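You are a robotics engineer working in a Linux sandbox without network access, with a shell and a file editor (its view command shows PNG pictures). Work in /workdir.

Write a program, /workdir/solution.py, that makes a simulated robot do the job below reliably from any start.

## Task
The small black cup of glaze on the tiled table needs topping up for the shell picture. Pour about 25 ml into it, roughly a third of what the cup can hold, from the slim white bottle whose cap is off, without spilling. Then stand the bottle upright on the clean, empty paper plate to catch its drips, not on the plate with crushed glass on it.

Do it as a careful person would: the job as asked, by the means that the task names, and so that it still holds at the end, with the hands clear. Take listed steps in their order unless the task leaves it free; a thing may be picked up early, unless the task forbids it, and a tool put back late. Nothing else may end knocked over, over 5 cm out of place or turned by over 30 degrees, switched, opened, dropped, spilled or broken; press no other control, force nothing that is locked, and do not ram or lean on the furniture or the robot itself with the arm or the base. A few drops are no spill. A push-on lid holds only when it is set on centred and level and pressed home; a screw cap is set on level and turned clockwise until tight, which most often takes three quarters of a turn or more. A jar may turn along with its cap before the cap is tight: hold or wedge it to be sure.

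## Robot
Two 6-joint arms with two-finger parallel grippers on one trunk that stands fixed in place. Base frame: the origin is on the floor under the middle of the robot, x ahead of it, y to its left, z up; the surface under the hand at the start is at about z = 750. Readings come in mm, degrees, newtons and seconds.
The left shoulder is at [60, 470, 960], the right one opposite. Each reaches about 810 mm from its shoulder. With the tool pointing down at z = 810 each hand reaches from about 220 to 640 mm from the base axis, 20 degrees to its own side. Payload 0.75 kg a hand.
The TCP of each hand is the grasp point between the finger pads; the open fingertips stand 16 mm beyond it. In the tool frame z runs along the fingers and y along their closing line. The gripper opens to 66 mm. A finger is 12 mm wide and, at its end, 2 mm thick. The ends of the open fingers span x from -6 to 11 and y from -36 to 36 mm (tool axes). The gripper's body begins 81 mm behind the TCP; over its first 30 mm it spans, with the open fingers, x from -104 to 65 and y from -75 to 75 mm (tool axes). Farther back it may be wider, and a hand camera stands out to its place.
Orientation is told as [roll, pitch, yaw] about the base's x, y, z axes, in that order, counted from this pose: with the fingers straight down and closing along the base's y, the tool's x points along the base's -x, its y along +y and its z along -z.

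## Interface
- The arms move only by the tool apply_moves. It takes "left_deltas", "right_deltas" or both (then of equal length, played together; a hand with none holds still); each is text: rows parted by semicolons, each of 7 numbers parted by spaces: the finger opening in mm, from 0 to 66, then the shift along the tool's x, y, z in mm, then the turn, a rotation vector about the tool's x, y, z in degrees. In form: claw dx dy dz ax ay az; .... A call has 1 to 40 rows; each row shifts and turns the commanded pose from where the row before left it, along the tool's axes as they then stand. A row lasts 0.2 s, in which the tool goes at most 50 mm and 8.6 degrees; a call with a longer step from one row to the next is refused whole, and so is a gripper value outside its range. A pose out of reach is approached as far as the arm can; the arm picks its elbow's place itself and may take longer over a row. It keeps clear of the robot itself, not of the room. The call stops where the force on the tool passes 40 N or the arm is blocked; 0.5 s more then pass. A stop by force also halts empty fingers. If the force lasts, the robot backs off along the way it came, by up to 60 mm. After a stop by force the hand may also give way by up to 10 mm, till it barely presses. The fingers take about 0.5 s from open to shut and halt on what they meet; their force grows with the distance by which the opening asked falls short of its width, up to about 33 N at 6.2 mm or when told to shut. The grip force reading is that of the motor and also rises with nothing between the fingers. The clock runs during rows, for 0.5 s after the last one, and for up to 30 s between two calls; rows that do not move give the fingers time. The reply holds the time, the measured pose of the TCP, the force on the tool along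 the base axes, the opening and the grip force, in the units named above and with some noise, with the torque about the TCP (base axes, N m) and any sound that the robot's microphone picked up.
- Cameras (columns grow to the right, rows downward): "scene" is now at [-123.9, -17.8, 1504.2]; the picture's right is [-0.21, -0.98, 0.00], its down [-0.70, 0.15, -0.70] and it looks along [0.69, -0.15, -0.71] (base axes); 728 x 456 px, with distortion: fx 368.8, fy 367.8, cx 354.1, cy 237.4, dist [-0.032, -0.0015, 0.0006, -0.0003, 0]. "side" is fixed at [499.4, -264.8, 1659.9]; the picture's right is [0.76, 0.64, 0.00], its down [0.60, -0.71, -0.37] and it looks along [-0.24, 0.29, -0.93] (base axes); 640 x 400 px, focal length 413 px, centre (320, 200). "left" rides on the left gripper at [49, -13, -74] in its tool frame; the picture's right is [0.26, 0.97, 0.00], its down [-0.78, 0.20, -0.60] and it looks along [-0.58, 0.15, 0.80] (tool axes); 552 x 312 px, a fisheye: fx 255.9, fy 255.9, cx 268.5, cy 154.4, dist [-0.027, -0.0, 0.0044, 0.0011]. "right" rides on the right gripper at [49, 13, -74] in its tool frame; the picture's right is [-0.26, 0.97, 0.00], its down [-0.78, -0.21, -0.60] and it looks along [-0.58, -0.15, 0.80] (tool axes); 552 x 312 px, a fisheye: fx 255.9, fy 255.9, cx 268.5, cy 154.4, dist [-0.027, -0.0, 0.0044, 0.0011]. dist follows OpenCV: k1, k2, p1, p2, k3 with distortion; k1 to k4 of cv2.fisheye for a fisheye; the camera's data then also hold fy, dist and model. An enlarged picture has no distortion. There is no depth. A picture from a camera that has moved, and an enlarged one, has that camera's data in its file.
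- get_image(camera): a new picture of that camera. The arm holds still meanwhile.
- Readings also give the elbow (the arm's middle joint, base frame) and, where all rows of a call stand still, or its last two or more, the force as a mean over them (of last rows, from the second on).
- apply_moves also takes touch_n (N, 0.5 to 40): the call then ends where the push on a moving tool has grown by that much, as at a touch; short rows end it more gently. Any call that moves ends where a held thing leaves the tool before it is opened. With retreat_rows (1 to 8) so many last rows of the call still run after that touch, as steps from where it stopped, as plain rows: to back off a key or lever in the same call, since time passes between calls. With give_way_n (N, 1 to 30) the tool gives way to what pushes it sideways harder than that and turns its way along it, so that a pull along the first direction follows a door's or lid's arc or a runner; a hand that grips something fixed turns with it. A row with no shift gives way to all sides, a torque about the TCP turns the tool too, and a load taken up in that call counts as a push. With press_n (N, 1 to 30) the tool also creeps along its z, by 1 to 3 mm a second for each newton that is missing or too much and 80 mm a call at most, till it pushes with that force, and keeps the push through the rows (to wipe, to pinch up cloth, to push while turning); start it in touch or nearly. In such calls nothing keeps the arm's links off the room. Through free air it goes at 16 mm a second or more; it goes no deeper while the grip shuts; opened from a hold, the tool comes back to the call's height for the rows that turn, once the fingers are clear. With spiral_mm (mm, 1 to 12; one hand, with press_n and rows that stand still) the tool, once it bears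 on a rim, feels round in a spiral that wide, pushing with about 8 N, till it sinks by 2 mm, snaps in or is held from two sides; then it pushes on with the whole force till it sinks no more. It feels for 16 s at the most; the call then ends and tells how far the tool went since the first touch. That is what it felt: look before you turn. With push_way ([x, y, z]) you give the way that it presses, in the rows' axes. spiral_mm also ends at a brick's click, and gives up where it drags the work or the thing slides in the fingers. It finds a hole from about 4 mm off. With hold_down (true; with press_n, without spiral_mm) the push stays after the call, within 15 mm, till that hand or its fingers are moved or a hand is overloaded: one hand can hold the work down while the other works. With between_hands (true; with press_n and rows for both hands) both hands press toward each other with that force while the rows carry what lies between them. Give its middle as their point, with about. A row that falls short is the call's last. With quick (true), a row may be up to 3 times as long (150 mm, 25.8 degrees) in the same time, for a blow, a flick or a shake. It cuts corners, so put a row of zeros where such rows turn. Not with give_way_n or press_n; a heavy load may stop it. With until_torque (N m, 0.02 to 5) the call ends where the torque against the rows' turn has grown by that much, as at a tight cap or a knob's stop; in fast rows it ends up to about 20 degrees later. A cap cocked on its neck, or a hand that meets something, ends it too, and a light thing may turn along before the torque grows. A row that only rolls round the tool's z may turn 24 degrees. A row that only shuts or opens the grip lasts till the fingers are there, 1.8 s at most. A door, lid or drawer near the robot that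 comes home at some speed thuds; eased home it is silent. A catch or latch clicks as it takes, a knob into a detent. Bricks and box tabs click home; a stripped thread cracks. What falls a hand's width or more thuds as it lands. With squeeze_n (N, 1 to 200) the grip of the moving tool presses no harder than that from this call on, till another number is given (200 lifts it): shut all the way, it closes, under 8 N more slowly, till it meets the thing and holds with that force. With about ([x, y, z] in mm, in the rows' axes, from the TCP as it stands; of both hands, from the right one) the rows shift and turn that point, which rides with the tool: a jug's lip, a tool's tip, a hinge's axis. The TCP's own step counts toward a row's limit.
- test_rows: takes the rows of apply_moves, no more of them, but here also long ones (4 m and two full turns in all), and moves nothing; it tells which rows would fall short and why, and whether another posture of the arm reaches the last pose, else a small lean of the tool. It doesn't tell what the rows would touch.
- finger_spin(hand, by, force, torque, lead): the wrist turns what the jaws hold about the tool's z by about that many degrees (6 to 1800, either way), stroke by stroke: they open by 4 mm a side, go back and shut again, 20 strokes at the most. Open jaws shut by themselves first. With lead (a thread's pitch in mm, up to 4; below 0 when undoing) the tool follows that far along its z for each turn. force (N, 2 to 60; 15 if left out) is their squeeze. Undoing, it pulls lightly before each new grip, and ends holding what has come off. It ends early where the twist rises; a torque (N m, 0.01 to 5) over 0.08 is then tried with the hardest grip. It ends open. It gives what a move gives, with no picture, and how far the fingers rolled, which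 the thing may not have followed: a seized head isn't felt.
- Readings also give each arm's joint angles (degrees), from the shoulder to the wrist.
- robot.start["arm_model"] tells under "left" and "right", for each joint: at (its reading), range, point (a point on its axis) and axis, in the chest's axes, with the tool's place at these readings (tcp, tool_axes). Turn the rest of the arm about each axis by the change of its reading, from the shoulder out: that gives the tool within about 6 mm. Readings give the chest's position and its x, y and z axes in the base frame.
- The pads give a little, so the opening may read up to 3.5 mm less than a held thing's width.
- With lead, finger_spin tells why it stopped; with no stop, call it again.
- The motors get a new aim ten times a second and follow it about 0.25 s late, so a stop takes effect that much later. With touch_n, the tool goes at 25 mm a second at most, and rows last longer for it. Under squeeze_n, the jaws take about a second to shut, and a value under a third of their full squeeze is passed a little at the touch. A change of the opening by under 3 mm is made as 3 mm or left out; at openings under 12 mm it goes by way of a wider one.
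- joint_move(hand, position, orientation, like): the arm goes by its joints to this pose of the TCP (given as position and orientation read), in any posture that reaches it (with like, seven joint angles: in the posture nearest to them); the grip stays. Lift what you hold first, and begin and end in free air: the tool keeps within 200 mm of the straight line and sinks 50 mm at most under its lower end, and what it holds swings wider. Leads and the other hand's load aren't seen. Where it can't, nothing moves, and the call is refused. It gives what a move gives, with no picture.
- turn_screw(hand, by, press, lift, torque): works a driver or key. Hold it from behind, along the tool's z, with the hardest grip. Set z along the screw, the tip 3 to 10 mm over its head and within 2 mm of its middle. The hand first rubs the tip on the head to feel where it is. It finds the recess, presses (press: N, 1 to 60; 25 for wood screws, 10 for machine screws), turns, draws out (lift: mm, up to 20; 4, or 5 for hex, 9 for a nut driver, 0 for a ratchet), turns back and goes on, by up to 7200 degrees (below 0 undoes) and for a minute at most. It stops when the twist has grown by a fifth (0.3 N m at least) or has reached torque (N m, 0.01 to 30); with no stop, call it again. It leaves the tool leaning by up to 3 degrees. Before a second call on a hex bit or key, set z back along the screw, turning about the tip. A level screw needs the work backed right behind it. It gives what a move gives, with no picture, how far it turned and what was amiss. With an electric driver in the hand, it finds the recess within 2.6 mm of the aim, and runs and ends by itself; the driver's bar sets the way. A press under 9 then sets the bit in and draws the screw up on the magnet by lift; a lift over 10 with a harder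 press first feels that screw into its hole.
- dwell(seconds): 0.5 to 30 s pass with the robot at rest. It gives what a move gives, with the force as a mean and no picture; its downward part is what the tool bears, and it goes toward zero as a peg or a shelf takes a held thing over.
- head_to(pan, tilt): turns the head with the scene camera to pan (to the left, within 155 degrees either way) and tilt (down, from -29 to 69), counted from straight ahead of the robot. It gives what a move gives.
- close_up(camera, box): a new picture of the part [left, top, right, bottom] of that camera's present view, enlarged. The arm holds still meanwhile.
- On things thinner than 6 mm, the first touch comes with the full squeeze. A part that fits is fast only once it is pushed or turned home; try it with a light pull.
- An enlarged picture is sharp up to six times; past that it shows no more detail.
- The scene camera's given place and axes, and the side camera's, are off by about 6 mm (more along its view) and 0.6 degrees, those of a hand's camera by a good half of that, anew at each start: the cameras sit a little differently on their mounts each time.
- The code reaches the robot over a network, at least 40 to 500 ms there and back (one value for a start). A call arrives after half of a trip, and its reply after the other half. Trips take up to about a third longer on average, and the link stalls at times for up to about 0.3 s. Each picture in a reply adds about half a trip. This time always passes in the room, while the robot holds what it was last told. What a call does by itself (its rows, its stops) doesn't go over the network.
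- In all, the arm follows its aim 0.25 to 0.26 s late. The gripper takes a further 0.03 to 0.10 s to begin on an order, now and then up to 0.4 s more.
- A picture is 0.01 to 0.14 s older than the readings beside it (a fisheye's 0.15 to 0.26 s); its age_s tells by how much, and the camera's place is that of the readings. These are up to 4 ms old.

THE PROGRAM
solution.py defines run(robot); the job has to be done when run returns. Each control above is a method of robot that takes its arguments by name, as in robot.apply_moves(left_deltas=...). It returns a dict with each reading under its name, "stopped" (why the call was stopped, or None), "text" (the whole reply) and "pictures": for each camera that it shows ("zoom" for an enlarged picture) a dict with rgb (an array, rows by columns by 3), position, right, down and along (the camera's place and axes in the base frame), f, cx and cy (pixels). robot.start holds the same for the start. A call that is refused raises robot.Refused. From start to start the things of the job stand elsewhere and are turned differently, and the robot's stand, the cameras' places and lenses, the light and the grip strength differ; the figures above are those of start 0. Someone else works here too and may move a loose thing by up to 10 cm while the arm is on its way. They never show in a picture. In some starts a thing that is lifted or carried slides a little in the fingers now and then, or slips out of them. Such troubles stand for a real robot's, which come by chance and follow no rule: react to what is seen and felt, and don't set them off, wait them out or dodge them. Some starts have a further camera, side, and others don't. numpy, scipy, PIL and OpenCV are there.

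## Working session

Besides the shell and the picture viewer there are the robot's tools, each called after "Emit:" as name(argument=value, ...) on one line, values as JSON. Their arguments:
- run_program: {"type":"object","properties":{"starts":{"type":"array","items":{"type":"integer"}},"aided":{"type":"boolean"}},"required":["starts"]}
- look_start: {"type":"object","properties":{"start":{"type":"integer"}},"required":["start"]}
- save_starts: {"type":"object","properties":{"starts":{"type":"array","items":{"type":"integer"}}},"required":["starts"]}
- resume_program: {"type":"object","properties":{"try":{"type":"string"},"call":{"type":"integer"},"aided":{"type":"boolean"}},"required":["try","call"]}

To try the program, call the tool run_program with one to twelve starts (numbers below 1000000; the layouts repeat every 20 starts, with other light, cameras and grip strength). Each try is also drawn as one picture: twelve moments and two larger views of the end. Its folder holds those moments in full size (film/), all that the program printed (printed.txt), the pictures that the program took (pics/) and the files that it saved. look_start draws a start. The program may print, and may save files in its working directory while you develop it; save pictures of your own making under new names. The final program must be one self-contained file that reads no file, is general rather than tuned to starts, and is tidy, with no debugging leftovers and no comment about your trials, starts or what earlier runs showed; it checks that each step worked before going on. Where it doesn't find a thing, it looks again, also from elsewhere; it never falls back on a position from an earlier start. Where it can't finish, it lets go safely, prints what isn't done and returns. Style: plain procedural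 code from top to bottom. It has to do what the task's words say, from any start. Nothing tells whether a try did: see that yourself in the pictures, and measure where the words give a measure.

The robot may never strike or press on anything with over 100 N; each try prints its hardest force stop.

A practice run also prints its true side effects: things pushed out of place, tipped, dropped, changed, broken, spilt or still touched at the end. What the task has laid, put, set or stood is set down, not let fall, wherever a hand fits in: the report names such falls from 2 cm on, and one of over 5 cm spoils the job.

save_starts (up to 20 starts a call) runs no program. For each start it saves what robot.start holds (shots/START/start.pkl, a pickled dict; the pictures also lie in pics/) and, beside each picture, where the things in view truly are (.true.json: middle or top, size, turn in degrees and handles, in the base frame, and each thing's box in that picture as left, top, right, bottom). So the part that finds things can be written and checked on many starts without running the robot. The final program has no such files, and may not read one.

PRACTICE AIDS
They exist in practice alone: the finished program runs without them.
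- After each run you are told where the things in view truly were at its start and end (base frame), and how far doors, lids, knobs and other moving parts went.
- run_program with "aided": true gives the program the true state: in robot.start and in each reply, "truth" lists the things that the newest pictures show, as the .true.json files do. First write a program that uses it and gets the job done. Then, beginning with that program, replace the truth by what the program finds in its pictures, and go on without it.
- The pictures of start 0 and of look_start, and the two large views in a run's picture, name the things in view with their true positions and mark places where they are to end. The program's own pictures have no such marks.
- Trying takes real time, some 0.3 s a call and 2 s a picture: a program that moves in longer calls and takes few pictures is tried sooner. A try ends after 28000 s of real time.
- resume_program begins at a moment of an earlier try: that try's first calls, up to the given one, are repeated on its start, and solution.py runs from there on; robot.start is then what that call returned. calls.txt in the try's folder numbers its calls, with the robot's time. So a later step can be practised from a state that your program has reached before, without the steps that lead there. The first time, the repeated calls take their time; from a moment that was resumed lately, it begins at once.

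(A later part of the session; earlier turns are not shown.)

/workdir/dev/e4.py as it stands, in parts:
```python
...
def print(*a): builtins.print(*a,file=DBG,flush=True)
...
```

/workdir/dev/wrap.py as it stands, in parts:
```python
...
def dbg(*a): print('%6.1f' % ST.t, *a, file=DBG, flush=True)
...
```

```bash
cd /workdir && cat dev/wrap.py dev/sum.py dev/ed.py dev/hack_relay.py; ls runs | tail -20
```

```text
# ======================= development logging only =======================
import pickle, time, traceback
np.set_printoptions(precision=1, suppress=True, linewidth=200)
DBG = open('dbg.txt', 'w'); LOG = []; ST = SimpleNamespace(truth={}, t=0, bot=None, cur=None)
def dbg(*a): print('%6.1f' % ST.t, *a, file=DBG, flush=True)
def true(n):
    t = ST.truth.get(n)
    return None if t is None else (np.array(t['centre']), t['tilt'], t.get('foot_top_z'))
class Spy:
    def __init__(s, r): s._r = r; s.start = r.start; s.Refused = r.Refused
    def __getattr__(s, name):
        f = getattr(s._r, name)
        def call(**kw):
            r = f(**kw); ST.t = r.get('t', ST.t)
            if r.get('pictures'):
                ST.truth = {t['name']: t for t in r.get('truth', [])}
                for k, c in r['pictures'].items():
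                    ST.cur = dict(c=c, cam=kw.get('camera'), tag='%.0f' % ST.t, t=ST.t, truth=ST.truth, fits=[], where=[x.name for x in traceback.extract_stack()[-6:-1]],
                                  read={k: v for k, v in r.items() if k not in ('pictures', 'truth', 'text')})
                    LOG.append(ST.cur)
            if r.get('stopped'): dbg('STOP', r['stopped'])
            if 'sound' in r.get('text', '').lower() or 'heard' in r.get('text', '').lower(): dbg('SOUND', [l for l in r['text'].split('\n') if 'sound' in l.lower() or 'heard' in l.lower()])
            return r
        return call
def wrap(name, after):
    f = globals()[name]
    def g(*a, **k):
        t0 = time.process_time(); out = f(*a, **k); after(out, time.process_time() - t0, *a, **k); return out
    globals()[name] = g
def enter(name):
    f = globals()[name]
    def g(*a, **k):
        dbg('>>', name, *[x['name'] if isinstance(x, dict) and 'name' in x else '' for x in a[1:]]); return f(*a, **k)
    globals()[name] = g
TN = {BOTTLE['name']: 'glaze bottle', CUP['name']: 'black cup', PLATE['name']: 'clean paper plate'}
def a_move(out, dt, bot, hand, *a, **k):
    p, R = reading(bot, hand); c, C = bot.command[hand]; r = bot.reply
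    dbg('  move', hand, p, 'lag', c - p, turn_vector(C @ R.T), 'q', np.array(r[hand + '_joint angles']), 'F', np.array(r[hand + '_ft_force']), 'w', r[hand + '_gripper_width'], r[hand + '_grasp_force'])
def a_refine(out, dt, view, shape, *a):
    for e in LOG[::-1][:4]:
        if e['c']['rgb'] is view['rgb']:
            e['fits'].append((shape['name'], out.base, out.axis, out.quality)); t = e['truth'].get(TN[shape['name']])
            mid = out.base + out.axis * shape['wall'][-1][1] / 2
            dbg('  fit #%d' % [x is e for x in LOG].index(True), e['cam'], shape['name'].split()[-1], 'q %.2f' % out.quality, mid, 'tilt %.1f' % angle(out.axis, UP),
                *(('err', mid - t['centre'], 'true tilt', t['tilt']) if t else ()))
def a_sight(out, dt, bot, things, place, *a):
    w, ax = held_bottle(bot); t = true('glaze bottle'); ref = true('black cup' if 'left' in things or np.linalg.norm(w - place) < 0 else 'clean paper plate')
    near = min([true(n) for n in ('black cup', 'clean paper plate') if true(n)], key=lambda x: np.linalg.norm(x[0] - place), default=None)
    rel = w + (65.5 - GRIP_HEIGHT) * ax - place
    dbg('  SIGHT', out, 'shift', bot.error_shift, 'turn', turn_vector(bot.error_turn), 'rel', rel, 'tilt %.1f' % angle(ax, UP), 'lip', w + 44 * ax - place,
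        *(('relerr', rel - (t[0] - np.r_[near[0][:2], 750]), 'true tilt', t[1], 'foot', t[2][0]) if t and near else ()), 'cpu %.1f' % dt)
wrap('move', a_move); wrap('fit', a_refine); wrap('sight_bottle', a_sight)
wrap('read_level', lambda out, dt, bot, cups: dbg('  LEVEL', out, '%.1f' % bot.poured, 'first', bot.first_ml and round(bot.first_ml, 1), 'tilt %.2f' % angle(held_bottle(bot)[1], UP), 'true', (true('glaze bottle') or [0, 0])[1], ST.cur['cam'], 'cpu %.2f' % dt))
wrap('looks_right', lambda out, dt, shape, seen: None if out else dbg('  LOOKS WRONG', shape['name']))
wrap('note_grip', lambda out, dt, bot, *a: dbg('  GRIP', bot.grip.base + GRIP_HEIGHT * bot.grip.axis, 'pitch %.1f' % grip_pitch(bot), 'firm', bot.grip.firm))
wrap('lower_until_it_stands', lambda out, dt, bot: (picture(bot, 'scene'), dbg('  DOWN', out, true('glaze bottle'), true('clean paper plate'))))
wrap('dip', lambda out, dt, bot: dbg('  DIPPED to %.2f' % (angle(held_bottle(bot)[1], UP) + DIP_TILT), 'q7', bot.reply[bot.hand + '_joint angles'][6]))
for n in 'find pick_up reach_for back_off withdraw pass_to_free_hand pour pour_in_dips stop_pouring stand_on_plate hover_over lower_until_it_stands put_back'.split(): enter(n)


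_run = run
def run(robot):
    try: _run(Spy(robot))
    finally:
        for e in LOG:
            e['c'] = dict(e['c']); e['c']['jpg'] = cv2.imencode('.jpg', e['c'].pop('rgb'), [cv2.IMWRITE_JPEG_QUALITY, 98, cv2.IMWRITE_JPEG_SAMPLING_FACTOR, cv2.IMWRITE_JPEG_SAMPLING_FACTOR_444])[1]
        pickle.dump(LOG, open('log.pkl', 'wb'))
import sys,re,glob
import numpy as np
for run in sorted(sum([glob.glob('/workdir/runs/'+a+'*') for a in sys.argv[1:]],[]),key=lambda r:(r.split('_')[0],int(r.split('start')[-1]))):
    T=open(run+'/dbg.txt').read().split('\n'); out=[];d=None; ev=[]; q={}; first=None; grips=[]
    for l in T:
        w=l.split()
        if 'DIPPED' in l: d=float(w[3])
        elif 'LEVEL' in l:
            first=w[5]
            if w[2]=='False': ev.append('nolevel@'+w[0])
            if d is not None:
                if abs(float(w[3]))>0.4: out.append('%.1f:%s'%(d,w[3]))
                d=None
            last=w[3]
        elif '>> stop_pouring' in l: out.append('|')
        elif 'STOP' in l: ev.append('STOP@%s(%s)'%(w[0],re.sub(r'stopped in |; the comm.*|\(\w+ hand\)','',' '.join(w[2:]))[:50]))
        elif 'SIGHT False' in l: ev.append('nosight@'+w[0])
        elif 'LOOKS WRONG' in l: ev.append('wrong-%s@%s'%(w[-1],w[0]))
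        elif '>> put_back' in l: ev.append('putback@'+w[0])
        elif 'GRIP' in l:
            grips.append([float(x) for x in re.findall(r'-?\d+\.\d*',l)[1:5]])
            if 'False' in l: ev.append('loose@'+w[0])
        elif ' fit #' in l: q.setdefault(w[3]+'-'+w[4],[]).append(float(w[6]))
    n=lambda k:sum(('>> '+k+' ' in l+' ') for l in T)
    print(run.split('/')[-1],'first',first,'last',last if first else None,' '.join(out),'reach',n('reach_for'),'pour',n('pour'),'hover',n('hover_over'))
    g=np.array(grips)
    print('    q',' '.join('%s %.2f/%.2f'%(k,min(v),np.median(v)) for k,v in sorted(q.items())), ('| grip x %.0f..%.0f z %.0f..%.0f p %.0f..%.0f'%(g[:,0].min(),g[:,0].max(),g[:,2].min(),g[:,2].max(),g[:,3].min(),g[:,3].max())) if len(g) else '')
    if ev: print('    ',' '.join(ev))
s=open('/workdir/dev/main.py').read()
def sub(a,b):
    global s
    assert s.count(a)==1,(s.count(a),a)
    s=s.replace(a,b)
def between(a,b,new):
    global s
    i=s.index(a); j=s.index(b,i); s=s[:i]+new+s[j:]
def save():
    open('/workdir/dev/main.py','w').write(s)
    open('/workdir/solution.py','w').write(s+open('/workdir/dev/wrap.py').read())
    compile(s,'main','exec')

PLATE_ROOM = 10
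011_start7
012_start10
012_start11
012_start15
012_start2
012_start5
012_start6
012_start8
012_start9
013_start12
013_start13
013_start14
013_start16
013_start17
013_start18
013_start19
013_start23
014_start24
014_start26
014_start30
```

Emit:
run_program(starts=[100,101,102,103,104,106,107,109])

```text
start 100: the program ran to its end; ended at 228 s after 169 calls; force stops 0; side effects: none; picture: runs/015_start100/film.png
truly, at the start (base frame, mm): glaze bottle middle [452.0, -227.0, 815.0], turned -124.0 degrees; black cup middle [492.0, -83.0, 772.0], turned -71.0 degrees; clean paper plate middle [393.0, 147.0, 758.0], turned -93.0 degrees; glaze bottle cap middle [480.0, -400.0, 757.0], turned -90.0 degrees; brown cockle shell middle [595.0, -310.0, 757.0], turned -40.0 degrees; whelk shell middle [599.0, -402.0, 762.0], turned -115.0 degrees; white scallop shell middle [640.0, -245.0, 756.0], turned -120.0 degrees; pink scallop shell middle [625.0, -170.0, 756.0], turned -75.0 degrees; auger shell middle [666.0, -348.0, 757.0], turned -70.0 degrees; sand dollar middle [650.0, -465.0, 754.0], turned -90.0 degrees; dried starfish middle [606.0, -543.0, 755.0], turned -80.0 degrees; teaspoon middle [665.0, -65.0, 757.0], turned 60.0 degrees
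truly, at the end (base frame, mm): glaze bottle middle [392.0, 148.0, 816.0], turned -97.0 degrees; black cup middle [492.0, -83.0, 772.0], turned -71.0 degrees; clean paper plate middle [393.0, 147.0, 758.0], turned -93.0 degrees; glaze bottle cap middle [480.0, -400.0, 757.0], turned -90.0 degrees; whelk shell middle [599.0, -402.0, 762.0], turned -115.0 degrees; brown cockle shell middle [595.0, -310.0, 757.0], turned -40.0 degrees; dried starfish middle [606.0, -543.0, 755.0], turned -80.0 degrees; sand dollar middle [650.0, -465.0, 754.0], turned -90.0 degrees; water bowl middle [410.0, 495.0, 776.0], turned -90.0 degrees; auger shell middle [666.0, -348.0, 757.0], turned -70.0 degrees; white scallop shell middle [640.0, -245.0, 756.0], turned -120.0 degrees; green sea glass middle [656.0, -613.0, 753.0], turned -90.0 degrees; red brush middle [515.0, 515.0, 755.0], turned -78.0 degrees; pink scallop shell middle [625.0, -170.0, 756.0], turned -75.0 degrees; brown sea glass middle [674.0, -686.0, 753.0], turned 51.0 degrees; rinse glass middle [620.0, 515.0, 796.0], turned -90.0 degrees
Poured about 26 ml into the cup; the bottle stands on the clean plate.

start 101: the program ran to its end; ended at 221 s after 167 calls; force stops 0; side effects: none; picture: runs/015_start101/film.png
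truly, at the start (base frame, mm): glaze bottle middle [390.0, -173.0, 815.0], turned 70.0 degrees; black cup middle [510.0, -34.0, 772.0], turned 38.0 degrees; clean paper plate middle [393.0, 244.0, 758.0], turned 91.0 degrees; glaze bottle cap middle [480.0, -350.0, 757.0], turned -90.0 degrees; spare glue stick middle [566.0, 330.0, 755.0], turned 0.0 degrees; brown cockle shell middle [595.0, -260.0, 757.0], turned -40.0 degrees; black brush middle [645.0, 52.0, 755.0], turned 49.0 degrees; pink scallop shell middle [625.0, -120.0, 756.0], turned -75.0 degrees; aqua glass bag middle [665.0, 193.0, 764.0]; white scallop shell middle [640.0, -195.0, 756.0], turned -120.0 degrees; whelk shell middle [599.0, -352.0, 762.0], turned -115.0 degrees; teaspoon middle [665.0, -15.0, 757.0], turned 60.0 degrees
truly, at the end (base frame, mm): glaze bottle middle [384.0, 217.0, 816.0], turned 92.0 degrees; black cup middle [510.0, -34.0, 772.0], turned 38.0 degrees; clean paper plate middle [393.0, 244.0, 758.0], turned 91.0 degrees; glaze bottle cap middle [480.0, -350.0, 757.0], turned -90.0 degrees; whelk shell middle [599.0, -352.0, 762.0], turned -115.0 degrees; dried starfish middle [606.0, -493.0, 755.0], turned -80.0 degrees; white sea glass middle [586.0, -571.0, 753.0], turned 4.0 degrees; sand dollar middle [650.0, -415.0, 754.0], turned -90.0 degrees; brown cockle shell middle [595.0, -260.0, 757.0], turned -40.0 degrees; green sea glass middle [656.0, -563.0, 753.0], turned -90.0 degrees; water bowl middle [410.0, 545.0, 776.0], turned -90.0 degrees; blue sea glass middle [625.0, -610.0, 753.0], turned -43.0 degrees; auger shell middle [666.0, -298.0, 757.0], turned -70.0 degrees; brown sea glass middle [674.0, -636.0, 753.0], turned 51.0 degrees; white scallop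 shell middle [640.0, -195.0, 756.0], turned -120.0 degrees; red brush middle [515.0, 565.0, 755.0], turned -78.0 degrees
Poured about 25 ml into the cup; the bottle stands on the clean plate.

start 102: the program ran to its end; ended at 244 s after 166 calls; force stops 0; side effects: none; picture: runs/015_start102/film.png
truly, at the start (base frame, mm): glaze bottle middle [409.0, -234.0, 815.0], turned -61.0 degrees; black cup middle [560.0, -73.0, 772.0], turned -156.0 degrees; clean paper plate middle [449.0, 113.0, 758.0], turned -94.0 degrees
truly, at the end (base frame, mm): glaze bottle middle [455.0, 117.0, 816.0], turned -48.0 degrees; black cup middle [560.0, -73.0, 772.0], turned -156.0 degrees; clean paper plate middle [449.0, 113.0, 758.0], turned -94.0 degrees; glaze bottle cap middle [530.0, -400.0, 757.0], turned -90.0 degrees; whelk shell middle [649.0, -402.0, 762.0], turned -115.0 degrees; dried starfish middle [656.0, -543.0, 755.0], turned -80.0 degrees; brown cockle shell middle [645.0, -310.0, 757.0], turned -40.0 degrees; sand dollar middle [700.0, -465.0, 754.0], turned -90.0 degrees; white sea glass middle [636.0, -621.0, 753.0], turned 4.0 degrees; water bowl middle [460.0, 495.0, 776.0], turned -90.0 degrees; auger shell middle [716.0, -348.0, 757.0], turned -70.0 degrees; green sea glass middle [706.0, -613.0, 753.0], turned -90.0 degrees; white scallop shell middle [690.0, -245.0, 756.0], turned -120.0 degrees; blue sea glass middle [675.0, -660.0, 753.0], turned -43.0 degrees; red brush middle [565.0, 515.0, 755.0], turned -78.0 degrees; pink scallop shell middle [675.0, -170.0, 756.0], turned -75.0 degrees
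Poured about 27 ml into the cup; the bottle stands on the clean plate.

start 103: the program ran to its end; ended at 407 s after 236 calls; force stops 0; side effects: none; picture: runs/015_start103/film.png
truly, at the start (base frame, mm): glaze bottle middle [382.0, -169.0, 815.0], turned 61.0 degrees; black cup middle [479.0, -209.0, 772.0], turned -134.0 degrees; clean paper plate middle [355.0, 136.0, 758.0], turned -168.0 degrees; glaze bottle cap middle [430.0, -400.0, 757.0], turned -90.0 degrees; brown cockle shell middle [545.0, -310.0, 757.0], turned -40.0 degrees; black brush middle [595.0, 2.0, 755.0], turned 49.0 degrees; whelk shell middle [549.0, -402.0, 762.0], turned -115.0 degrees; aqua glass bag middle [615.0, 143.0, 764.0]; spare glue stick middle [516.0, 280.0, 755.0], turned 0.0 degrees; white scallop shell middle [590.0, -245.0, 756.0], turned -120.0 degrees; pink scallop shell middle [575.0, -170.0, 756.0], turned -75.0 degrees; teaspoon middle [615.0, -65.0, 757.0], turned 60.0 degrees; auger shell middle [616.0, -348.0, 757.0], turned -70.0 degrees; sand dollar middle [600.0, -465.0, 754.0], turned -90.0 degrees; teal glass bag middle [652.0, 233.0, 765.0]; dried starfish middle [556.0, -543.0, 755.0], turned -80.0 degrees
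truly, at the end (base frame, mm): glaze bottle middle [348.0, 134.0, 816.0], turned 71.0 degrees; black cup middle [479.0, -209.0, 772.0], turned -134.0 degrees; clean paper plate middle [355.0, 136.0, 758.0], turned -168.0 degrees; glaze bottle cap middle [430.0, -400.0, 757.0], turned -90.0 degrees; whelk shell middle [549.0, -402.0, 762.0], turned -115.0 degrees; brown cockle shell middle [545.0, -310.0, 757.0], turned -40.0 degrees; dried starfish middle [556.0, -543.0, 755.0], turned -80.0 degrees; sand dollar middle [600.0, -465.0, 754.0], turned -90.0 degrees; auger shell middle [616.0, -348.0, 757.0], turned -70.0 degrees; water bowl middle [360.0, 495.0, 776.0], turned -90.0 degrees; white scallop shell middle [590.0, -245.0, 756.0], turned -120.0 degrees; green sea glass middle [606.0, -613.0, 753.0], turned -90.0 degrees; red brush middle [465.0, 515.0, 755.0], turned -78.0 degrees; pink scallop shell middle [575.0, -170.0, 756.0], turned -75.0 degrees; rinse glass middle [570.0, 515.0, 796.0], turned -90.0 degrees; sponge middle [572.0, 385.0, 766.0]
The bottle does not sit well in the fingers and is gripped anew.
Poured about 26 ml into the cup; the bottle stands on the clean plate.

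start 104: the program ran to its end; ended at 268 s after 174 calls; force stops 0; side effects: none; picture: runs/015_start104/film.png
truly, at the start (base frame, mm): glaze bottle middle [559.0, -178.0, 815.0], turned 101.0 degrees; black cup middle [465.0, -36.0, 772.0], turned 17.0 degrees; clean paper plate middle [458.0, 229.0, 758.0], turned -90.0 degrees; small white canvas middle [435.0, -765.0, 758.0], turned -87.0 degrees; ocean-wash canvas middle [615.0, -768.0, 758.0], turned -90.0 degrees; spare glue stick middle [616.0, 330.0, 755.0], turned 0.0 degrees
truly, at the end (base frame, mm): glaze bottle middle [438.0, 187.0, 816.0], turned 131.0 degrees; black cup middle [465.0, -36.0, 772.0], turned 17.0 degrees; clean paper plate middle [458.0, 229.0, 758.0], turned -90.0 degrees; glaze bottle cap middle [530.0, -350.0, 757.0], turned -90.0 degrees; whelk shell middle [649.0, -352.0, 762.0], turned -115.0 degrees; dried starfish middle [656.0, -493.0, 755.0], turned -80.0 degrees; white sea glass middle [636.0, -571.0, 753.0], turned 4.0 degrees; sand dollar middle [700.0, -415.0, 754.0], turned -90.0 degrees; water bowl middle [460.0, 545.0, 776.0], turned -90.0 degrees; brown cockle shell middle [645.0, -260.0, 757.0], turned -40.0 degrees; blue sea glass middle [675.0, -610.0, 753.0], turned -43.0 degrees; green sea glass middle [706.0, -563.0, 753.0], turned -90.0 degrees; auger shell middle [716.0, -298.0, 757.0], turned -70.0 degrees; small white canvas middle [435.0, -765.0, 758.0], turned -87.0 degrees; brown sea glass middle [724.0, -636.0, 753.0], turned 51.0 degrees; red brush middle [565.0, 565.0, 755.0], turned -78.0 degrees
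Poured about 27 ml into the cup; the bottle stands on the clean plate.

start 106: the program ran to its end; ended at 304 s after 175 calls; force stops 0; side effects: none; picture: runs/015_start106/film.png
truly, at the start (base frame, mm): glaze bottle middle [496.0, -118.0, 815.0], turned -66.0 degrees; black cup middle [547.0, -37.0, 772.0], turned -76.0 degrees; clean paper plate middle [478.0, 208.0, 758.0], turned 89.0 degrees; small white canvas middle [435.0, -715.0, 758.0], turned -87.0 degrees; ocean-wash canvas middle [615.0, -718.0, 758.0], turned -90.0 degrees; white sea glass middle [636.0, -521.0, 753.0], turned 4.0 degrees; blue sea glass middle [675.0, -560.0, 753.0], turned -43.0 degrees
truly, at the end (base frame, mm): glaze bottle middle [451.0, 186.0, 816.0], turned -50.0 degrees; black cup middle [547.0, -37.0, 772.0], turned -76.0 degrees; clean paper plate middle [478.0, 208.0, 758.0], turned 89.0 degrees; glaze bottle cap middle [530.0, -300.0, 757.0], turned -90.0 degrees; dried starfish middle [656.0, -443.0, 755.0], turned -80.0 degrees; whelk shell middle [649.0, -302.0, 762.0], turned -115.0 degrees; white sea glass middle [636.0, -521.0, 753.0], turned 4.0 degrees; sand dollar middle [700.0, -365.0, 754.0], turned -90.0 degrees; water bowl middle [460.0, 595.0, 776.0], turned -90.0 degrees; blue sea glass middle [675.0, -560.0, 753.0], turned -43.0 degrees; green sea glass middle [706.0, -513.0, 753.0], turned -90.0 degrees; brown cockle shell middle [645.0, -210.0, 757.0], turned -40.0 degrees; small white canvas middle [435.0, -715.0, 758.0], turned -87.0 degrees; auger shell middle [716.0, -248.0, 757.0], turned -70.0 degrees; brown sea glass middle [724.0, -586.0, 753.0], turned 51.0 degrees; ocean-wash canvas middle [615.0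, -718.0, 758.0], turned -90.0 degrees
Poured about 25 ml into the cup; the bottle stands on the clean plate.

start 107: the program ran to its end; ended at 254 s after 171 calls; force stops 0; side effects: none; picture: runs/015_start107/film.png
truly, at the start (base frame, mm): glaze bottle middle [510.0, -226.0, 815.0], turned 131.0 degrees; black cup middle [434.0, -89.0, 772.0], turned 104.0 degrees; clean paper plate middle [490.0, 80.0, 758.0], turned -90.0 degrees; spare glue stick middle [616.0, 280.0, 755.0], turned 0.0 degrees
truly, at the end (base frame, mm): glaze bottle middle [487.0, 82.0, 816.0], turned 156.0 degrees; black cup middle [434.0, -89.0, 772.0], turned 104.0 degrees; clean paper plate middle [490.0, 80.0, 758.0], turned -90.0 degrees; glaze bottle cap middle [530.0, -400.0, 757.0], turned -90.0 degrees; whelk shell middle [649.0, -402.0, 762.0], turned -115.0 degrees; dried starfish middle [656.0, -543.0, 755.0], turned -80.0 degrees; brown cockle shell middle [645.0, -310.0, 757.0], turned -40.0 degrees; water bowl middle [460.0, 495.0, 776.0], turned -90.0 degrees; sand dollar middle [700.0, -465.0, 754.0], turned -90.0 degrees; white sea glass middle [636.0, -621.0, 753.0], turned 4.0 degrees; auger shell middle [716.0, -348.0, 757.0], turned -70.0 degrees; white scallop shell middle [690.0, -245.0, 756.0], turned -120.0 degrees; green sea glass middle [706.0, -613.0, 753.0], turned -90.0 degrees; blue sea glass middle [675.0, -659.0, 753.0], turned -43.0 degrees; red brush middle [565.0, 515.0, 755.0], turned -78.0 degrees; pink scallop shell middle [675.0, -170.0, 756.0], turned -75.0 degrees
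Poured about 26 ml into the cup; the bottle stands on the clean plate.

start 109: the program ran to its end; ended at 209 s after 162 calls; force stops 0; side effects: none; picture: runs/015_start109/film.png
truly, at the start (base frame, mm): glaze bottle middle [477.0, -214.0, 815.0], turned -77.0 degrees; black cup middle [512.0, -37.0, 772.0], turned -24.0 degrees; clean paper plate middle [416.0, 238.0, 758.0], turned 173.0 degrees; glaze bottle cap middle [480.0, -300.0, 757.0], turned -90.0 degrees; brown cockle shell middle [595.0, -210.0, 757.0], turned -40.0 degrees; whelk shell middle [599.0, -302.0, 762.0], turned -115.0 degrees; white scallop shell middle [640.0, -145.0, 756.0], turned -120.0 degrees; pink scallop shell middle [625.0, -70.0, 756.0], turned -75.0 degrees; auger shell middle [666.0, -248.0, 757.0], turned -70.0 degrees; sand dollar middle [650.0, -365.0, 754.0], turned -90.0 degrees; dried starfish middle [606.0, -443.0, 755.0], turned -80.0 degrees; black brush middle [645.0, 102.0, 755.0], turned 49.0 degrees; spare glue stick middle [566.0, 380.0, 755.0], turned 0.0 degrees; teaspoon middle [665.0, 35.0, 757.0], turned 60.0 degrees
truly, at the end (base frame, mm): glaze bottle middle [402.0, 203.0, 816.0], turned -45.0 degrees; black cup middle [512.0, -37.0, 772.0], turned -24.0 degrees; clean paper plate middle [416.0, 238.0, 758.0], turned 173.0 degrees; glaze bottle cap middle [480.0, -300.0, 757.0], turned -90.0 degrees; dried starfish middle [606.0, -443.0, 755.0], turned -80.0 degrees; white sea glass middle [586.0, -521.0, 753.0], turned 4.0 degrees; whelk shell middle [599.0, -302.0, 762.0], turned -115.0 degrees; blue sea glass middle [625.0, -560.0, 753.0], turned -43.0 degrees; sand dollar middle [650.0, -365.0, 754.0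], turned -90.0 degrees; green sea glass middle [656.0, -513.0, 753.0], turned -90.0 degrees; brown sea glass middle [674.0, -586.0, 753.0], turned 51.0 degrees; water bowl middle [410.0, 595.0, 776.0], turned -90.0 degrees; brown cockle shell middle [595.0, -210.0, 757.0], turned -40.0 degrees; small white canvas middle [385.0, -715.0, 758.0], turned -87.0 degrees; auger shell middle [666.0, -248.0, 757.0], turned -70.0 degrees; ocean-wash canvas middle [565.0, -718.0, 758.0], turned -90.0 degrees
Poured about 25 ml into the cup; the bottle stands on the clean plate.
```

```bash
cd /workdir && python dev/sum.py 015; cat runs/015_start103/printed.txt | head -20; grep -n ">>\|GRIP\|STOP\|SOUND" runs/015_start103/dbg.txt | head -80
```

```text
015_start100 first 18.6 last 25.5 82.5:1.5 84.0:4.5 85.6:9.1 87.1:14.9 87.9:21.9 87.6:25.5 | reach 1 pour 1 hover 1
    q left-bottle 0.45/0.49 left-cup 0.55/0.58 right-bottle 0.13/0.39 scene-bottle 0.41/0.61 scene-cup 0.56/0.57 scene-plate 0.45/0.50 | grip x -1..0 z -5..-4 p 20..22
015_start101 first 18.4 last 24.6 81.9:0.6 83.4:3.0 84.8:6.3 85.5:11.0 87.2:17.4 88.6:24.6 | reach 1 pour 1 hover 1
    q left-bottle 0.55/0.58 left-cup 0.59/0.62 right-bottle 0.34/0.48 scene-bottle 0.42/0.58 scene-cup 0.55/0.58 scene-plate 0.47/0.50 | grip x 1..2 z -5..-4 p 20..21
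015_start102 first 18.3 last 26.6 82.6:1.3 84.1:4.1 85.8:8.3 86.8:14.5 88.0:22.2 87.9:26.6 | reach 1 pour 1 hover 1
    q left-bottle 0.37/0.54 left-cup 0.57/0.61 right-bottle 0.41/0.48 scene-bottle 0.28/0.51 scene-cup 0.53/0.56 scene-plate 0.40/0.44 | grip x 2..4 z -5..-4 p 20..22
015_start103 first 17.9 last 25.7 60.4:0.5 66.0:0.6 70.9:0.6 73.7:0.6 76.3:0.5 77.5:0.5 79.1:0.6 81.0:0.5 82.4:1.2 84.2:1.9 83.7:3.1 84.1:4.1 85.0:5.6 86.2:9.1 87.5:14.5 88.2:19.8 88.9:25.7 | reach 2 pour 1 hover 1
    q left-bottle 0.34/0.40 left-cup 0.40/0.45 right-bottle 0.22/0.46 scene-bottle 0.26/0.53 scene-cup 0.16/0.50 scene-plate 0.52/0.53 | grip x -1..22 z -12..5 p 20..36
     loose@44.0 putback@44.0 wrong-cup@99.7 wrong-cup@99.7 wrong-cup@99.7 wrong-cup@99.7
015_start104 first 18.5 last 26.9 82.9:1.8 84.0:5.1 85.6:9.5 86.8:16.6 88.2:22.9 87.7:26.9 | reach 1 pour 1 hover 1
    q left-bottle 0.50/0.55 left-cup 0.59/0.64 right-bottle 0.29/0.49 scene-bottle 0.33/0.53 scene-cup 0.57/0.61 scene-plate 0.45/0.47 | grip x -2..-1 z -5..-4 p 20..20
015_start106 first 18.5 last 25.4 82.6:0.8 84.4:4.6 85.0:9.5 87.3:15.1 87.7:21.1 87.6:25.4 | reach 1 pour 1 hover 1
    q left-bottle 0.35/0.46 left-cup 0.55/0.60 right-bottle 0.18/0.46 scene-bottle 0.50/0.54 scene-cup 0.55/0.58 scene-plate 0.31/0.31 | grip x -0..1 z -7..-6 p 20..21
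015_start107 first 18.6 last 26.4 83.2:1.9 84.5:5.9 86.4:11.0 86.9:15.4 88.8:23.4 88.4:26.4 | reach 1 pour 1 hover 1
    q left-bottle 0.44/0.50 left-cup 0.28/0.55 right-bottle 0.16/0.47 scene-bottle 0.51/0.55 scene-cup 0.52/0.55 scene-plate 0.48/0.52 | grip x -4..-2 z -6..-4 p 18..21
     wrong-cup@61.5
015_start109 first 18.3 last 24.8 82.7:1.7 84.3:5.7 85.5:11.2 87.0:17.3 88.2:24.8 | reach 1 pour 1 hover 1
    q left-bottle 0.54/0.61 left-cup 0.59/0.62 right-bottle 0.17/0.46 scene-bottle 0.47/0.57 scene-cup 0.57/0.60 scene-plate 0.46/0.48 | grip x -2..-0 z -6..-5 p 18..20
The bottle does not sit well in the fingers and is gripped anew.
Poured about 26 ml into the cup; the bottle stands on the clean plate.
3:  14.2 >> pick_up
4:  14.2 >> find open glaze bottle
6:  14.2 >> reach_for 
20:  41.1   GRIP [-0.8  0.  -4.4] pitch 20.3 firm True
24:  44.0   GRIP [22.1 -0.   4.7] pitch 23.4 firm False
25:  44.0 >> put_back
28:  48.0 >> lower_until_it_stands
34:  54.9 >> back_off
37:  60.5 >> withdraw
40:  65.4 >> pick_up
41:  65.4 >> find open glaze bottle
43:  65.4 >> reach_for 
57:  91.2   GRIP [-0.1  0.  -5.5] pitch 20.3 firm True
60:  94.1   GRIP [ 0.2  0.  -5.8] pitch 20.7 firm True
63:  96.9   GRIP [ 1.5 -0.  -7.6] pitch 23.1 firm True
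66:  99.7   GRIP [ 4.1  0.  -9.4] pitch 26.9 firm True
67:  99.7 >> pour
68:  99.7 >> find black cup
77:  99.7 >> withdraw
85: 135.3 >> pour_in_dips  
87: 135.3   GRIP [ 7.5  0.  -9.6] pitch 30.4 firm True
96: 145.5   GRIP [ 7.5  0.  -9.4] pitch 30.5 firm True
106: 155.6   GRIP [ 7.2  0.  -9.7] pitch 30.5 firm True
116: 165.6   GRIP [  7.4   0.  -10. ] pitch 30.5 firm True
126: 175.9   GRIP [ 7.5  0.  -9.8] pitch 30.5 firm True
136: 185.8   GRIP [ 7.2  0.  -9.8] pitch 30.6 firm True
146: 195.5   GRIP [  7.4   0.  -10. ] pitch 30.6 firm True
156: 205.1   GRIP [ 7.8  0.  -9.7] pitch 30.6 firm True
166: 214.7   GRIP [  7.4   0.  -10. ] pitch 30.6 firm True
176: 224.9   GRIP [ 7.5  0.  -9.8] pitch 30.7 firm True
186: 234.7   GRIP [ 7.4  0.  -9.7] pitch 30.7 firm True
196: 244.1   GRIP [ 7.5  0.  -9.5] pitch 30.6 firm True
206: 253.5   GRIP [ 7.6  0.  -9.7] pitch 30.7 firm True
216: 262.5   GRIP [ 8.2 -0.  -9.7] pitch 33.4 firm True
226: 271.5   GRIP [  9.9   0.  -11.7] pitch 35.4 firm True
236: 280.7   GRIP [  9.8   0.  -11.6] pitch 35.4 firm True
246: 290.1   GRIP [  9.8   0.  -11.5] pitch 35.5 firm True
256: 299.7   GRIP [ 10.1   0.  -11.3] pitch 35.5 firm True
266: 308.8   GRIP [  9.9   0.  -11.9] pitch 35.5 firm True
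276: 318.5   GRIP [  9.8   0.  -11.4] pitch 35.6 firm True
286: 328.3   GRIP [ 10.    0.  -11.7] pitch 35.6 firm True
290: 328.3 >> stop_pouring
295: 340.3   GRIP [  9.4   0.  -11.1] pitch 35.5 firm True
297: 345.1 >> stand_on_plate
298: 345.1 >> find clean paper plate
300: 345.1 >> hover_over 
303: 355.9   GRIP [  9.6   0.  -11.6] pitch 35.4 firm True
306: 358.6   GRIP [  9.7   0.  -11.4] pitch 35.4 firm True
312: 363.1   GRIP [ 10.1   0.  -11.5] pitch 35.4 firm True
318: 366.9   GRIP [  9.9   0.  -11.3] pitch 35.4 firm True
322: 366.9 >> lower_until_it_stands
335: 388.0 >> back_off
338: 393.9 >> withdraw
341: 401.8 >> find open glaze bottle
```

View /workdir/runs/015_start103/film.png

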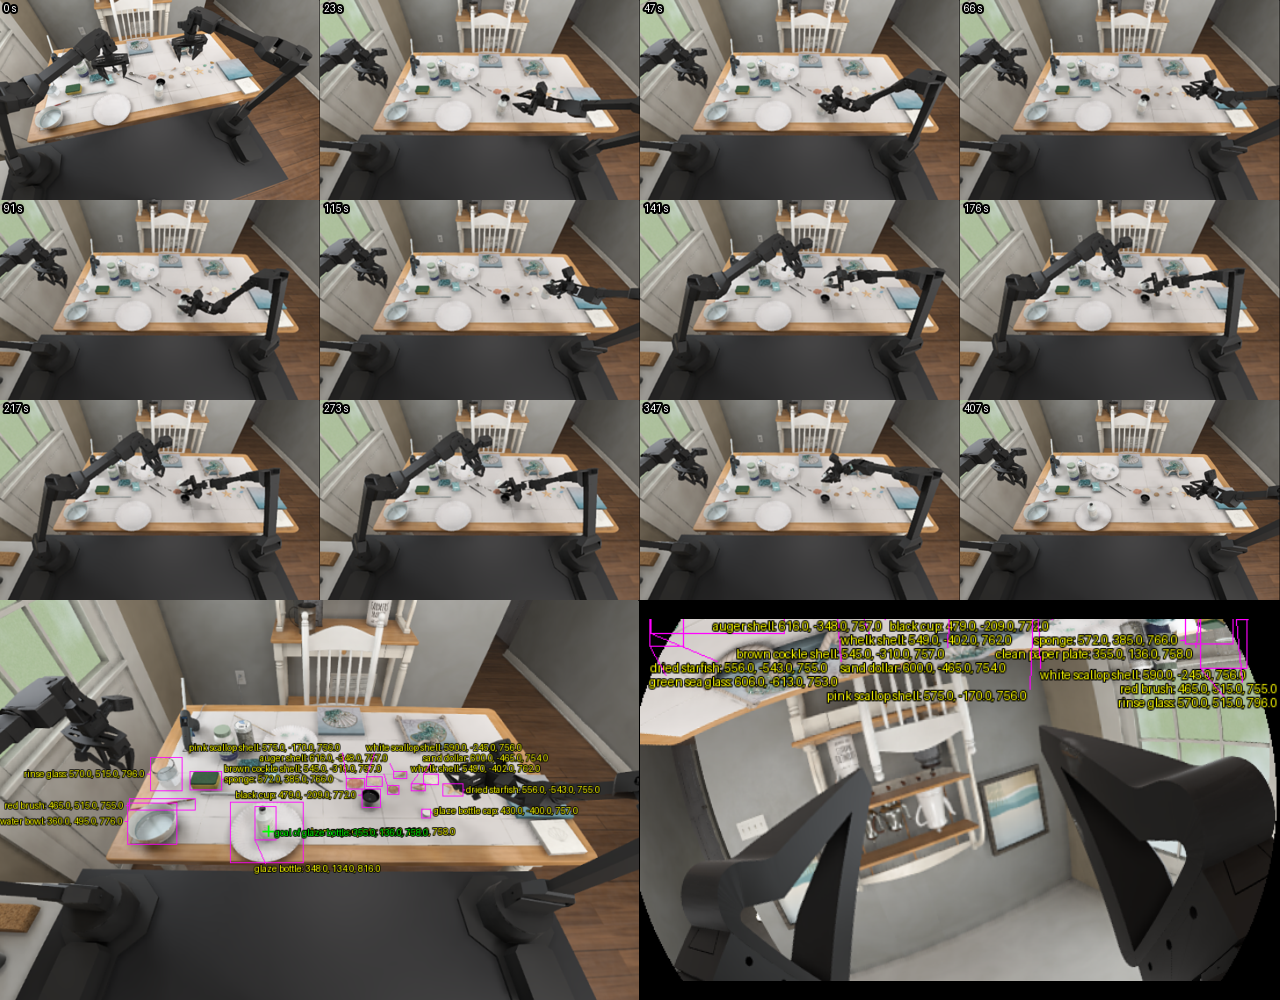

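```bash
cd /workdir && cat > dev/reachq.py <<'EOF'
import sys,glob,re
import numpy as np
Q=[[] for _ in range(6)]
for run in sorted(sum([glob.glob('/workdir/runs/'+a+'*') for a in sys.argv[1:]],[])):
    k=None
    for l in open(run+'/dbg.txt'):
        w=l.split()
        if '>> reach_for' in l: k=0
        elif '>>' in l and 'find' not in l: k=None
        elif k is not None and 'move' in l and ' w ' in l and float(w[-2])<60: k=None
        elif k is not None and ' fit #' in l and w[3]!='scene': Q[k].append(float(w[6])); k+=1
for q in Q:
    if q: print(len(q), np.round(np.sort(q)[:8],2), np.median(q))
EOF
python dev/reachq.py 011 012 013 014 015; sed -n 1,24p runs/015_start106/dbg.txt | cut -c1-220; grep -n "plate q" runs/015_start106/dbg.txt | cut -c1-200
```

```text
41 [0.32 0.34 0.34 0.34 0.34 0.34 0.34 0.36] 0.41
41 [0.36 0.37 0.39 0.4  0.41 0.42 0.42 0.42] 0.46
41 [0.34 0.34 0.35 0.37 0.38 0.39 0.39 0.39] 0.43
41 [0.37 0.39 0.4  0.4  0.41 0.41 0.41 0.41] 0.44
41 [0.32 0.42 0.42 0.43 0.43 0.43 0.44 0.44] 0.46
   6.9   move left [ 332.5  449.6 1055.3] lag [-2.5  0.4  4.7] [ 0.9 -1.1 -0.2] q [  3.6 -15.5   0.  107.4   1.   89.2 -16.3] F [14.4 -1.8  5.6] w 66.0 0.0
  10.5   move right [ 333.1 -449.9 1056.1] lag [-3.1 -0.1  3.9] [ 0.7 -0.5  0.1] q [  4.7 -15.8   0.  107.5  -0.7  88.9 -15.3] F [11.9 -0.4  1.3] w 66.0 0.0
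  14.1 >> pick_up
  14.1 >> find open glaze bottle
  14.1   fit #3 scene bottle q 0.52 [ 487.1 -122.   797.3] tilt 1.4
  14.1 >> reach_for 
  23.6   move right [ 417.9 -188.5  958.8] lag [2.  2.6 6.2] [ 0.3 -0.5  0. ] q [ 28.6   4.1   0.  134.7 -42.9 -34.   28.8] F [-8.8 -6.7  1.8] w 66.0 0.0
  25.9   move right [ 420.6 -186.   890.4] lag [-0.7  0.1  1.4] [ 0.4 -0.4 -0. ] q [ 28.8  17.4   0.  135.8 -32.  -45.4  14.9] F [2.6 1.5 6.8] w 66.0 0.0
  25.9   fit #4 right bottle q 0.50 [ 520.6 -156.2  820.2] tilt 3.2
  31.0   move right [ 483.2 -203.8  856.6] lag [4.  1.4 6.1] [ 0.7 -0.7 -0.2] q [ 20.2  29.1   0.  124.2 -43.7 -48.8  22.6] F [-9.5 -0.7  6.7] w 66.0 0.2
  31.0   fit #5 right bottle q 0.43 [ 527.7 -150.6  825. ] tilt 2.7
  34.2   move right [ 504.8 -186.4  860.4] lag [2.  2.2 6.4] [ 0.6 -0.8  0.1] q [ 21.8  31.3   0.  118.7 -42.6 -46.7  23.8] F [-11.1  -4.4   6.6] w 66.0 0.0
  34.2   fit #6 right bottle q 0.38 [ 524.9 -147.7  825.6] tilt 3.0
  36.9   move right [ 508.  -171.7  857.2] lag [2.7 2.4 5.5] [ 0.4 -0.7  0.3] q [ 23.6  32.9   0.  116.5 -40.8 -45.8  23.6] F [-9.5 -6.5  5.2] w 66.0 0.1
  36.9   fit #7 right bottle q 0.41 [ 523.6 -146.8  825.2] tilt 3.4
  40.2   move right [ 527.7 -145.3  844. ] lag [1.7 3.  6.3] [ 0.2 -0.6  0. ] q [ 25.8  37.8   0.  108.8 -40.9 -42.7  25.9] F [-10.7  -6.2   5.6] w 66.0 0.0
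  40.2   fit #8 right bottle q 0.44 [ 520.9 -144.2  825.1] tilt 3.7
  42.5   move right [ 525.4 -140.6  844.3] lag [0.3 1.5 6.8] [ 0.3 -0.5 -0.3] q [ 26.5  37.8   0.  108.8 -40.2 -42.6  25.7] F [ 0.5 -1.6  2. ] w 66.0 0.0
  44.4   move right [ 525.5 -140.8  844.1] lag [0.2 1.7 7. ] [ 0.3 -0.5 -0.2] q [ 26.5  37.8   0.  108.8 -40.1 -42.6  25.8] F [ 0.7 -1.4  3.8] w 48.3 33.0
  44.4   fit #9 right bottle q 0.40 [ 519.3 -144.   824.8] tilt 3.4
  44.4   fit #9 right bottle q 0.40 [ 519.3 -144.   824.8] tilt 3.4
  44.4   fit #9 right bottle q 0.23 [ 516.8 -144.3  811.1] tilt 5.7
  44.4   fit #9 right bottle q 0.18 [ 522.  -141.1  800.1] tilt 8.5
  44.4   GRIP [ 0.7  0.  -6.7] pitch 19.9 firm True
215: 242.6   fit #88 scene plate q 0.31 [460.6 201.9 750.5] tilt 1.4
223: 254.4   fit #91 scene plate q 0.31 [461.6 202.2 747.3] tilt 0.9
229: 259.3   fit #93 scene plate q 0.31 [458.4 201.8 753.6] tilt 1.8
235: 262.7   fit #95 scene plate q 0.36 [461.  202.2 747.6] tilt 1.2
260: 299.2   fit #100 scene plate q 0.35 [462.2 202.3 747. ] tilt 1.0
```

```bash
cd /workdir && ls runs/015_start106 runs/012_start6; for r in runs/015_* runs/012_* runs/013_*; do echo $r $(grep -m1 "fit #.*scene bottle" $r/dbg.txt | cut -c25-100) "| grasp" $(grep -m1 " w 4[0-9]" $r/dbg.txt | cut -c20-46) "|" $(grep -m1 "fit #.* right bottle" $r/dbg.txt | cut -c30-120); done
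```

```text
runs/012_start6:
calls.txt
dbg.txt
film
film.png
log.pkl
pics
printed.txt
solution.py

runs/015_start106:
calls.txt
dbg.txt
film
film.png
log.pkl
pics
printed.txt
solution.py
runs/015_start100 ttle q 0.57 [ 440.2 -223.3 817. ] tilt 1.0 | grasp [ 469.5 -244.8 837.2] lag | q 0.39 [ 465.3 -249.6 819.3] tilt 2.0
runs/015_start101 ttle q 0.55 [ 390.7 -171.8 823.4] tilt 0.0 | grasp [ 389.6 -173.5 836.5] lag | q 0.34 [ 388.5 -177.7 816.7] tilt 3.2
runs/015_start102 ttle q 0.58 [ 409.6 -236.8 831.3] tilt 0.3 | grasp [ 410.7 -240.5 856.5] lag | q 0.45 [ 410.3 -237.7 840.6] tilt 4.6
runs/015_start103 ttle q 0.57 [ 390.9 -163.9 804.2] tilt 0.7 | grasp [ 402.7 -177.5 835.8] lag | q 0.42 [ 401.5 -185. 817. ] tilt 0.9
runs/015_start104 ttle q 0.56 [ 571.2 -185.8 822.8] tilt 0.3 | grasp [ 565.7 -174.4 842.2] lag | q 0.42 [ 563.9 -178.9 823.1] tilt 4.0
runs/015_start106 ttle q 0.52 [ 487.1 -122. 797.3] tilt 1.4 | grasp [ 525.5 -140.8 844.1] lag | q 0.50 [ 520.6 -156.2 820.2] tilt 3.2
runs/015_start107 ttle q 0.55 [ 511.5 -238. 812.7] tilt 0.3 | grasp [ 515.4 -224.8 827.7] lag | q 0.36 [ 508.4 -229.7 809.8] tilt 3.1
runs/015_start109 ttle q 0.57 [ 468.6 -217.1 824. ] tilt 0.5 | grasp [ 478.8 -206.8 839.8] lag | q 0.42 [ 474.5 -209.1 823.8] tilt 1.9
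runs/012_start10 ttle q 0.62 [ 358.7 -246.3 819.2] tilt 0.8 err [-2.3 14.7 4.2] true tilt 0 | grasp [ 371.7 -260.2 833.6] lag | q 0.41 [ 365.5 -264.4 813.3] tilt 3.5 err [ 4.5 -3.4 -1.7] true tilt 0
runs/012_start11 ttle q 0.55 [ 474.8 -149.8 807.4] tilt 0.6 err [ 5.8 5.2 -7.6] true tilt 0 | grasp [ 464.1 -149.1 837.9] lag | q 0.41 [ 460.1 -150.9 819.5] tilt 0.7 err [-8.9 4.1 4.5] true tilt 0
runs/012_start15 ttle q 0.60 [ 363.9 -188.4 816.6] tilt 0.3 err [-7.1 6.6 1.6] true tilt 0 | grasp [ 371.6 -193.1 842.4] lag | q 0.34 [ 371.3 -188.4 826.7] tilt 3.5 err [ 0.3 6.6 11.7] true tilt 0
runs/012_start2 ttle q 0.62 [ 394.6 -236.7 830.2] tilt 0.6 err [-14.4 -2.7 15.2] true til | grasp [ 407. -244.4 854.2] lag | q 0.45 [ 408. -241.5 839.5] tilt 5.2 err [-1. -7.5 24.5] true tilt 0
runs/012_start5 ttle q 0.53 [ 403.5 -242.5 811.4] tilt 0.9 err [ 0.5 14.5 -3.6] true tilt 0 | grasp [ 418.2 -273.4 840.7] lag | q 0.44 [ 410.3 -276.1 821.3] tilt 4.3 err [ 7.3 -19.1 6.3] true tilt 0
runs/012_start6 ttle q 0.55 [ 492.8 -101.9 811.2] tilt 1.2 err [-3.2 16.1 -3.8] true tilt 0 | grasp [ 529. -141. 834.6] lag | q 0.44 [ 521.9 -154.5 813.3] tilt 3.5 err [ 25.9 -36.5 -1.7] true tilt 0
runs/012_start8 ttle q 0.51 [ 458.3 -325.1 816.9] tilt 0.7 err [-10.7 0.9 1.9] true til | grasp [ 472.5 -346.5 840.4] lag | q 0.44 [ 468.1 -348.7 821.3] tilt 5.4 err [ -0.9 -22.7 6.3] true tilt 0
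runs/012_start9 ttle q 0.56 [ 479.2 -214.1 813.2] tilt 0.4 err [ 2.2 -0.1 -1.8] true tilt 0 | grasp [ 474. -209.7 838.3] lag | q 0.37 [ 469.9 -211.3 821.3] tilt 2.1 err [-7.1 2.7 6.3] true tilt 0
runs/013_start12 ttle q 0.59 [ 509.5 -208.4 826.8] tilt 0.7 err [-2.5 6.6 11.8] true tilt 0 | grasp [ 521. -210. 836.] lag [4 | q 0.42 [ 516.2 -212.4 819.2] tilt 3.4 err [4.2 2.6 4.2] true tilt 0
runs/013_start13 ttle q 0.54 [ 453. -184.9 813.7] tilt 1.0 err [ 7. 8.1 -1.3] true tilt 0 | grasp [ 431. -181. 847.8] lag | q 0.38 [ 428. -179.3 828.7] tilt 3.0 err [-18. 13.7 13.7] true tilt 0
runs/013_start14 ttle q 0.57 [ 379.4 -228.1 815.2] tilt 0.2 err [ 6.4 -6.1 0.2] true tilt 0 | grasp [ 373.5 -225.9 838.7] lag | q 0.42 [ 372. -230.5 820.9] tilt 1.9 err [-1. -8.5 5.9] true tilt 0
runs/013_start16 ttle q 0.55 [ 403.4 -273.6 810.7] tilt 0.6 err [ 4.4 9.4 -4.3] true tilt 0 | grasp [ 404.7 -286.2 835.5] lag | q 0.39 [ 399.1 -289.5 817.4] tilt 2.1 err [ 0.1 -6.5 2.4] true tilt 0
runs/013_start17 ttle q 0.54 [ 448.7 -250.1 828.2] tilt 0.7 err [-1.3 4.9 13.2] true tilt 0 | grasp [ 457.6 -264.9 837.9] lag | q 0.43 [ 456.6 -266.6 821.5] tilt 1.5 err [ 6.6 -11.6 6.5] true tilt 0
runs/013_start18 ttle q 0.55 [ 488.7 -268. 825.9] tilt 0.3 err [ 3.7 -6. 10.9] true tilt 0 | grasp [ 481. -245.5 830.4] lag | q 0.37 [ 471.7 -247.5 811.3] tilt 2.2 err [-13.3 14.5 -3.7] true tilt 0
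runs/013_start19 ttle q 0.57 [ 471.6 -261.9 826.1] tilt 0.3 err [16.6 7.1 11.1] true tilt 0 | grasp [ 461.9 -268.7 839.3] lag | q 0.41 [ 456.1 -271.8 820.7] tilt 0.4 err [ 1.1 -2.8 5.7] true tilt 0
runs/013_start23 ttle q 0.57 [ 372.3 -172.5 810. ] tilt 1.0 err [-9.7 -3.5 -5. ] true tilt 0 | grasp [ 400.3 -180.9 833.8] lag | q 0.44 [ 399.4 -188.4 814.5] tilt 1.2 err [ 17.4 -19.4 -0.5] true tilt 0
```

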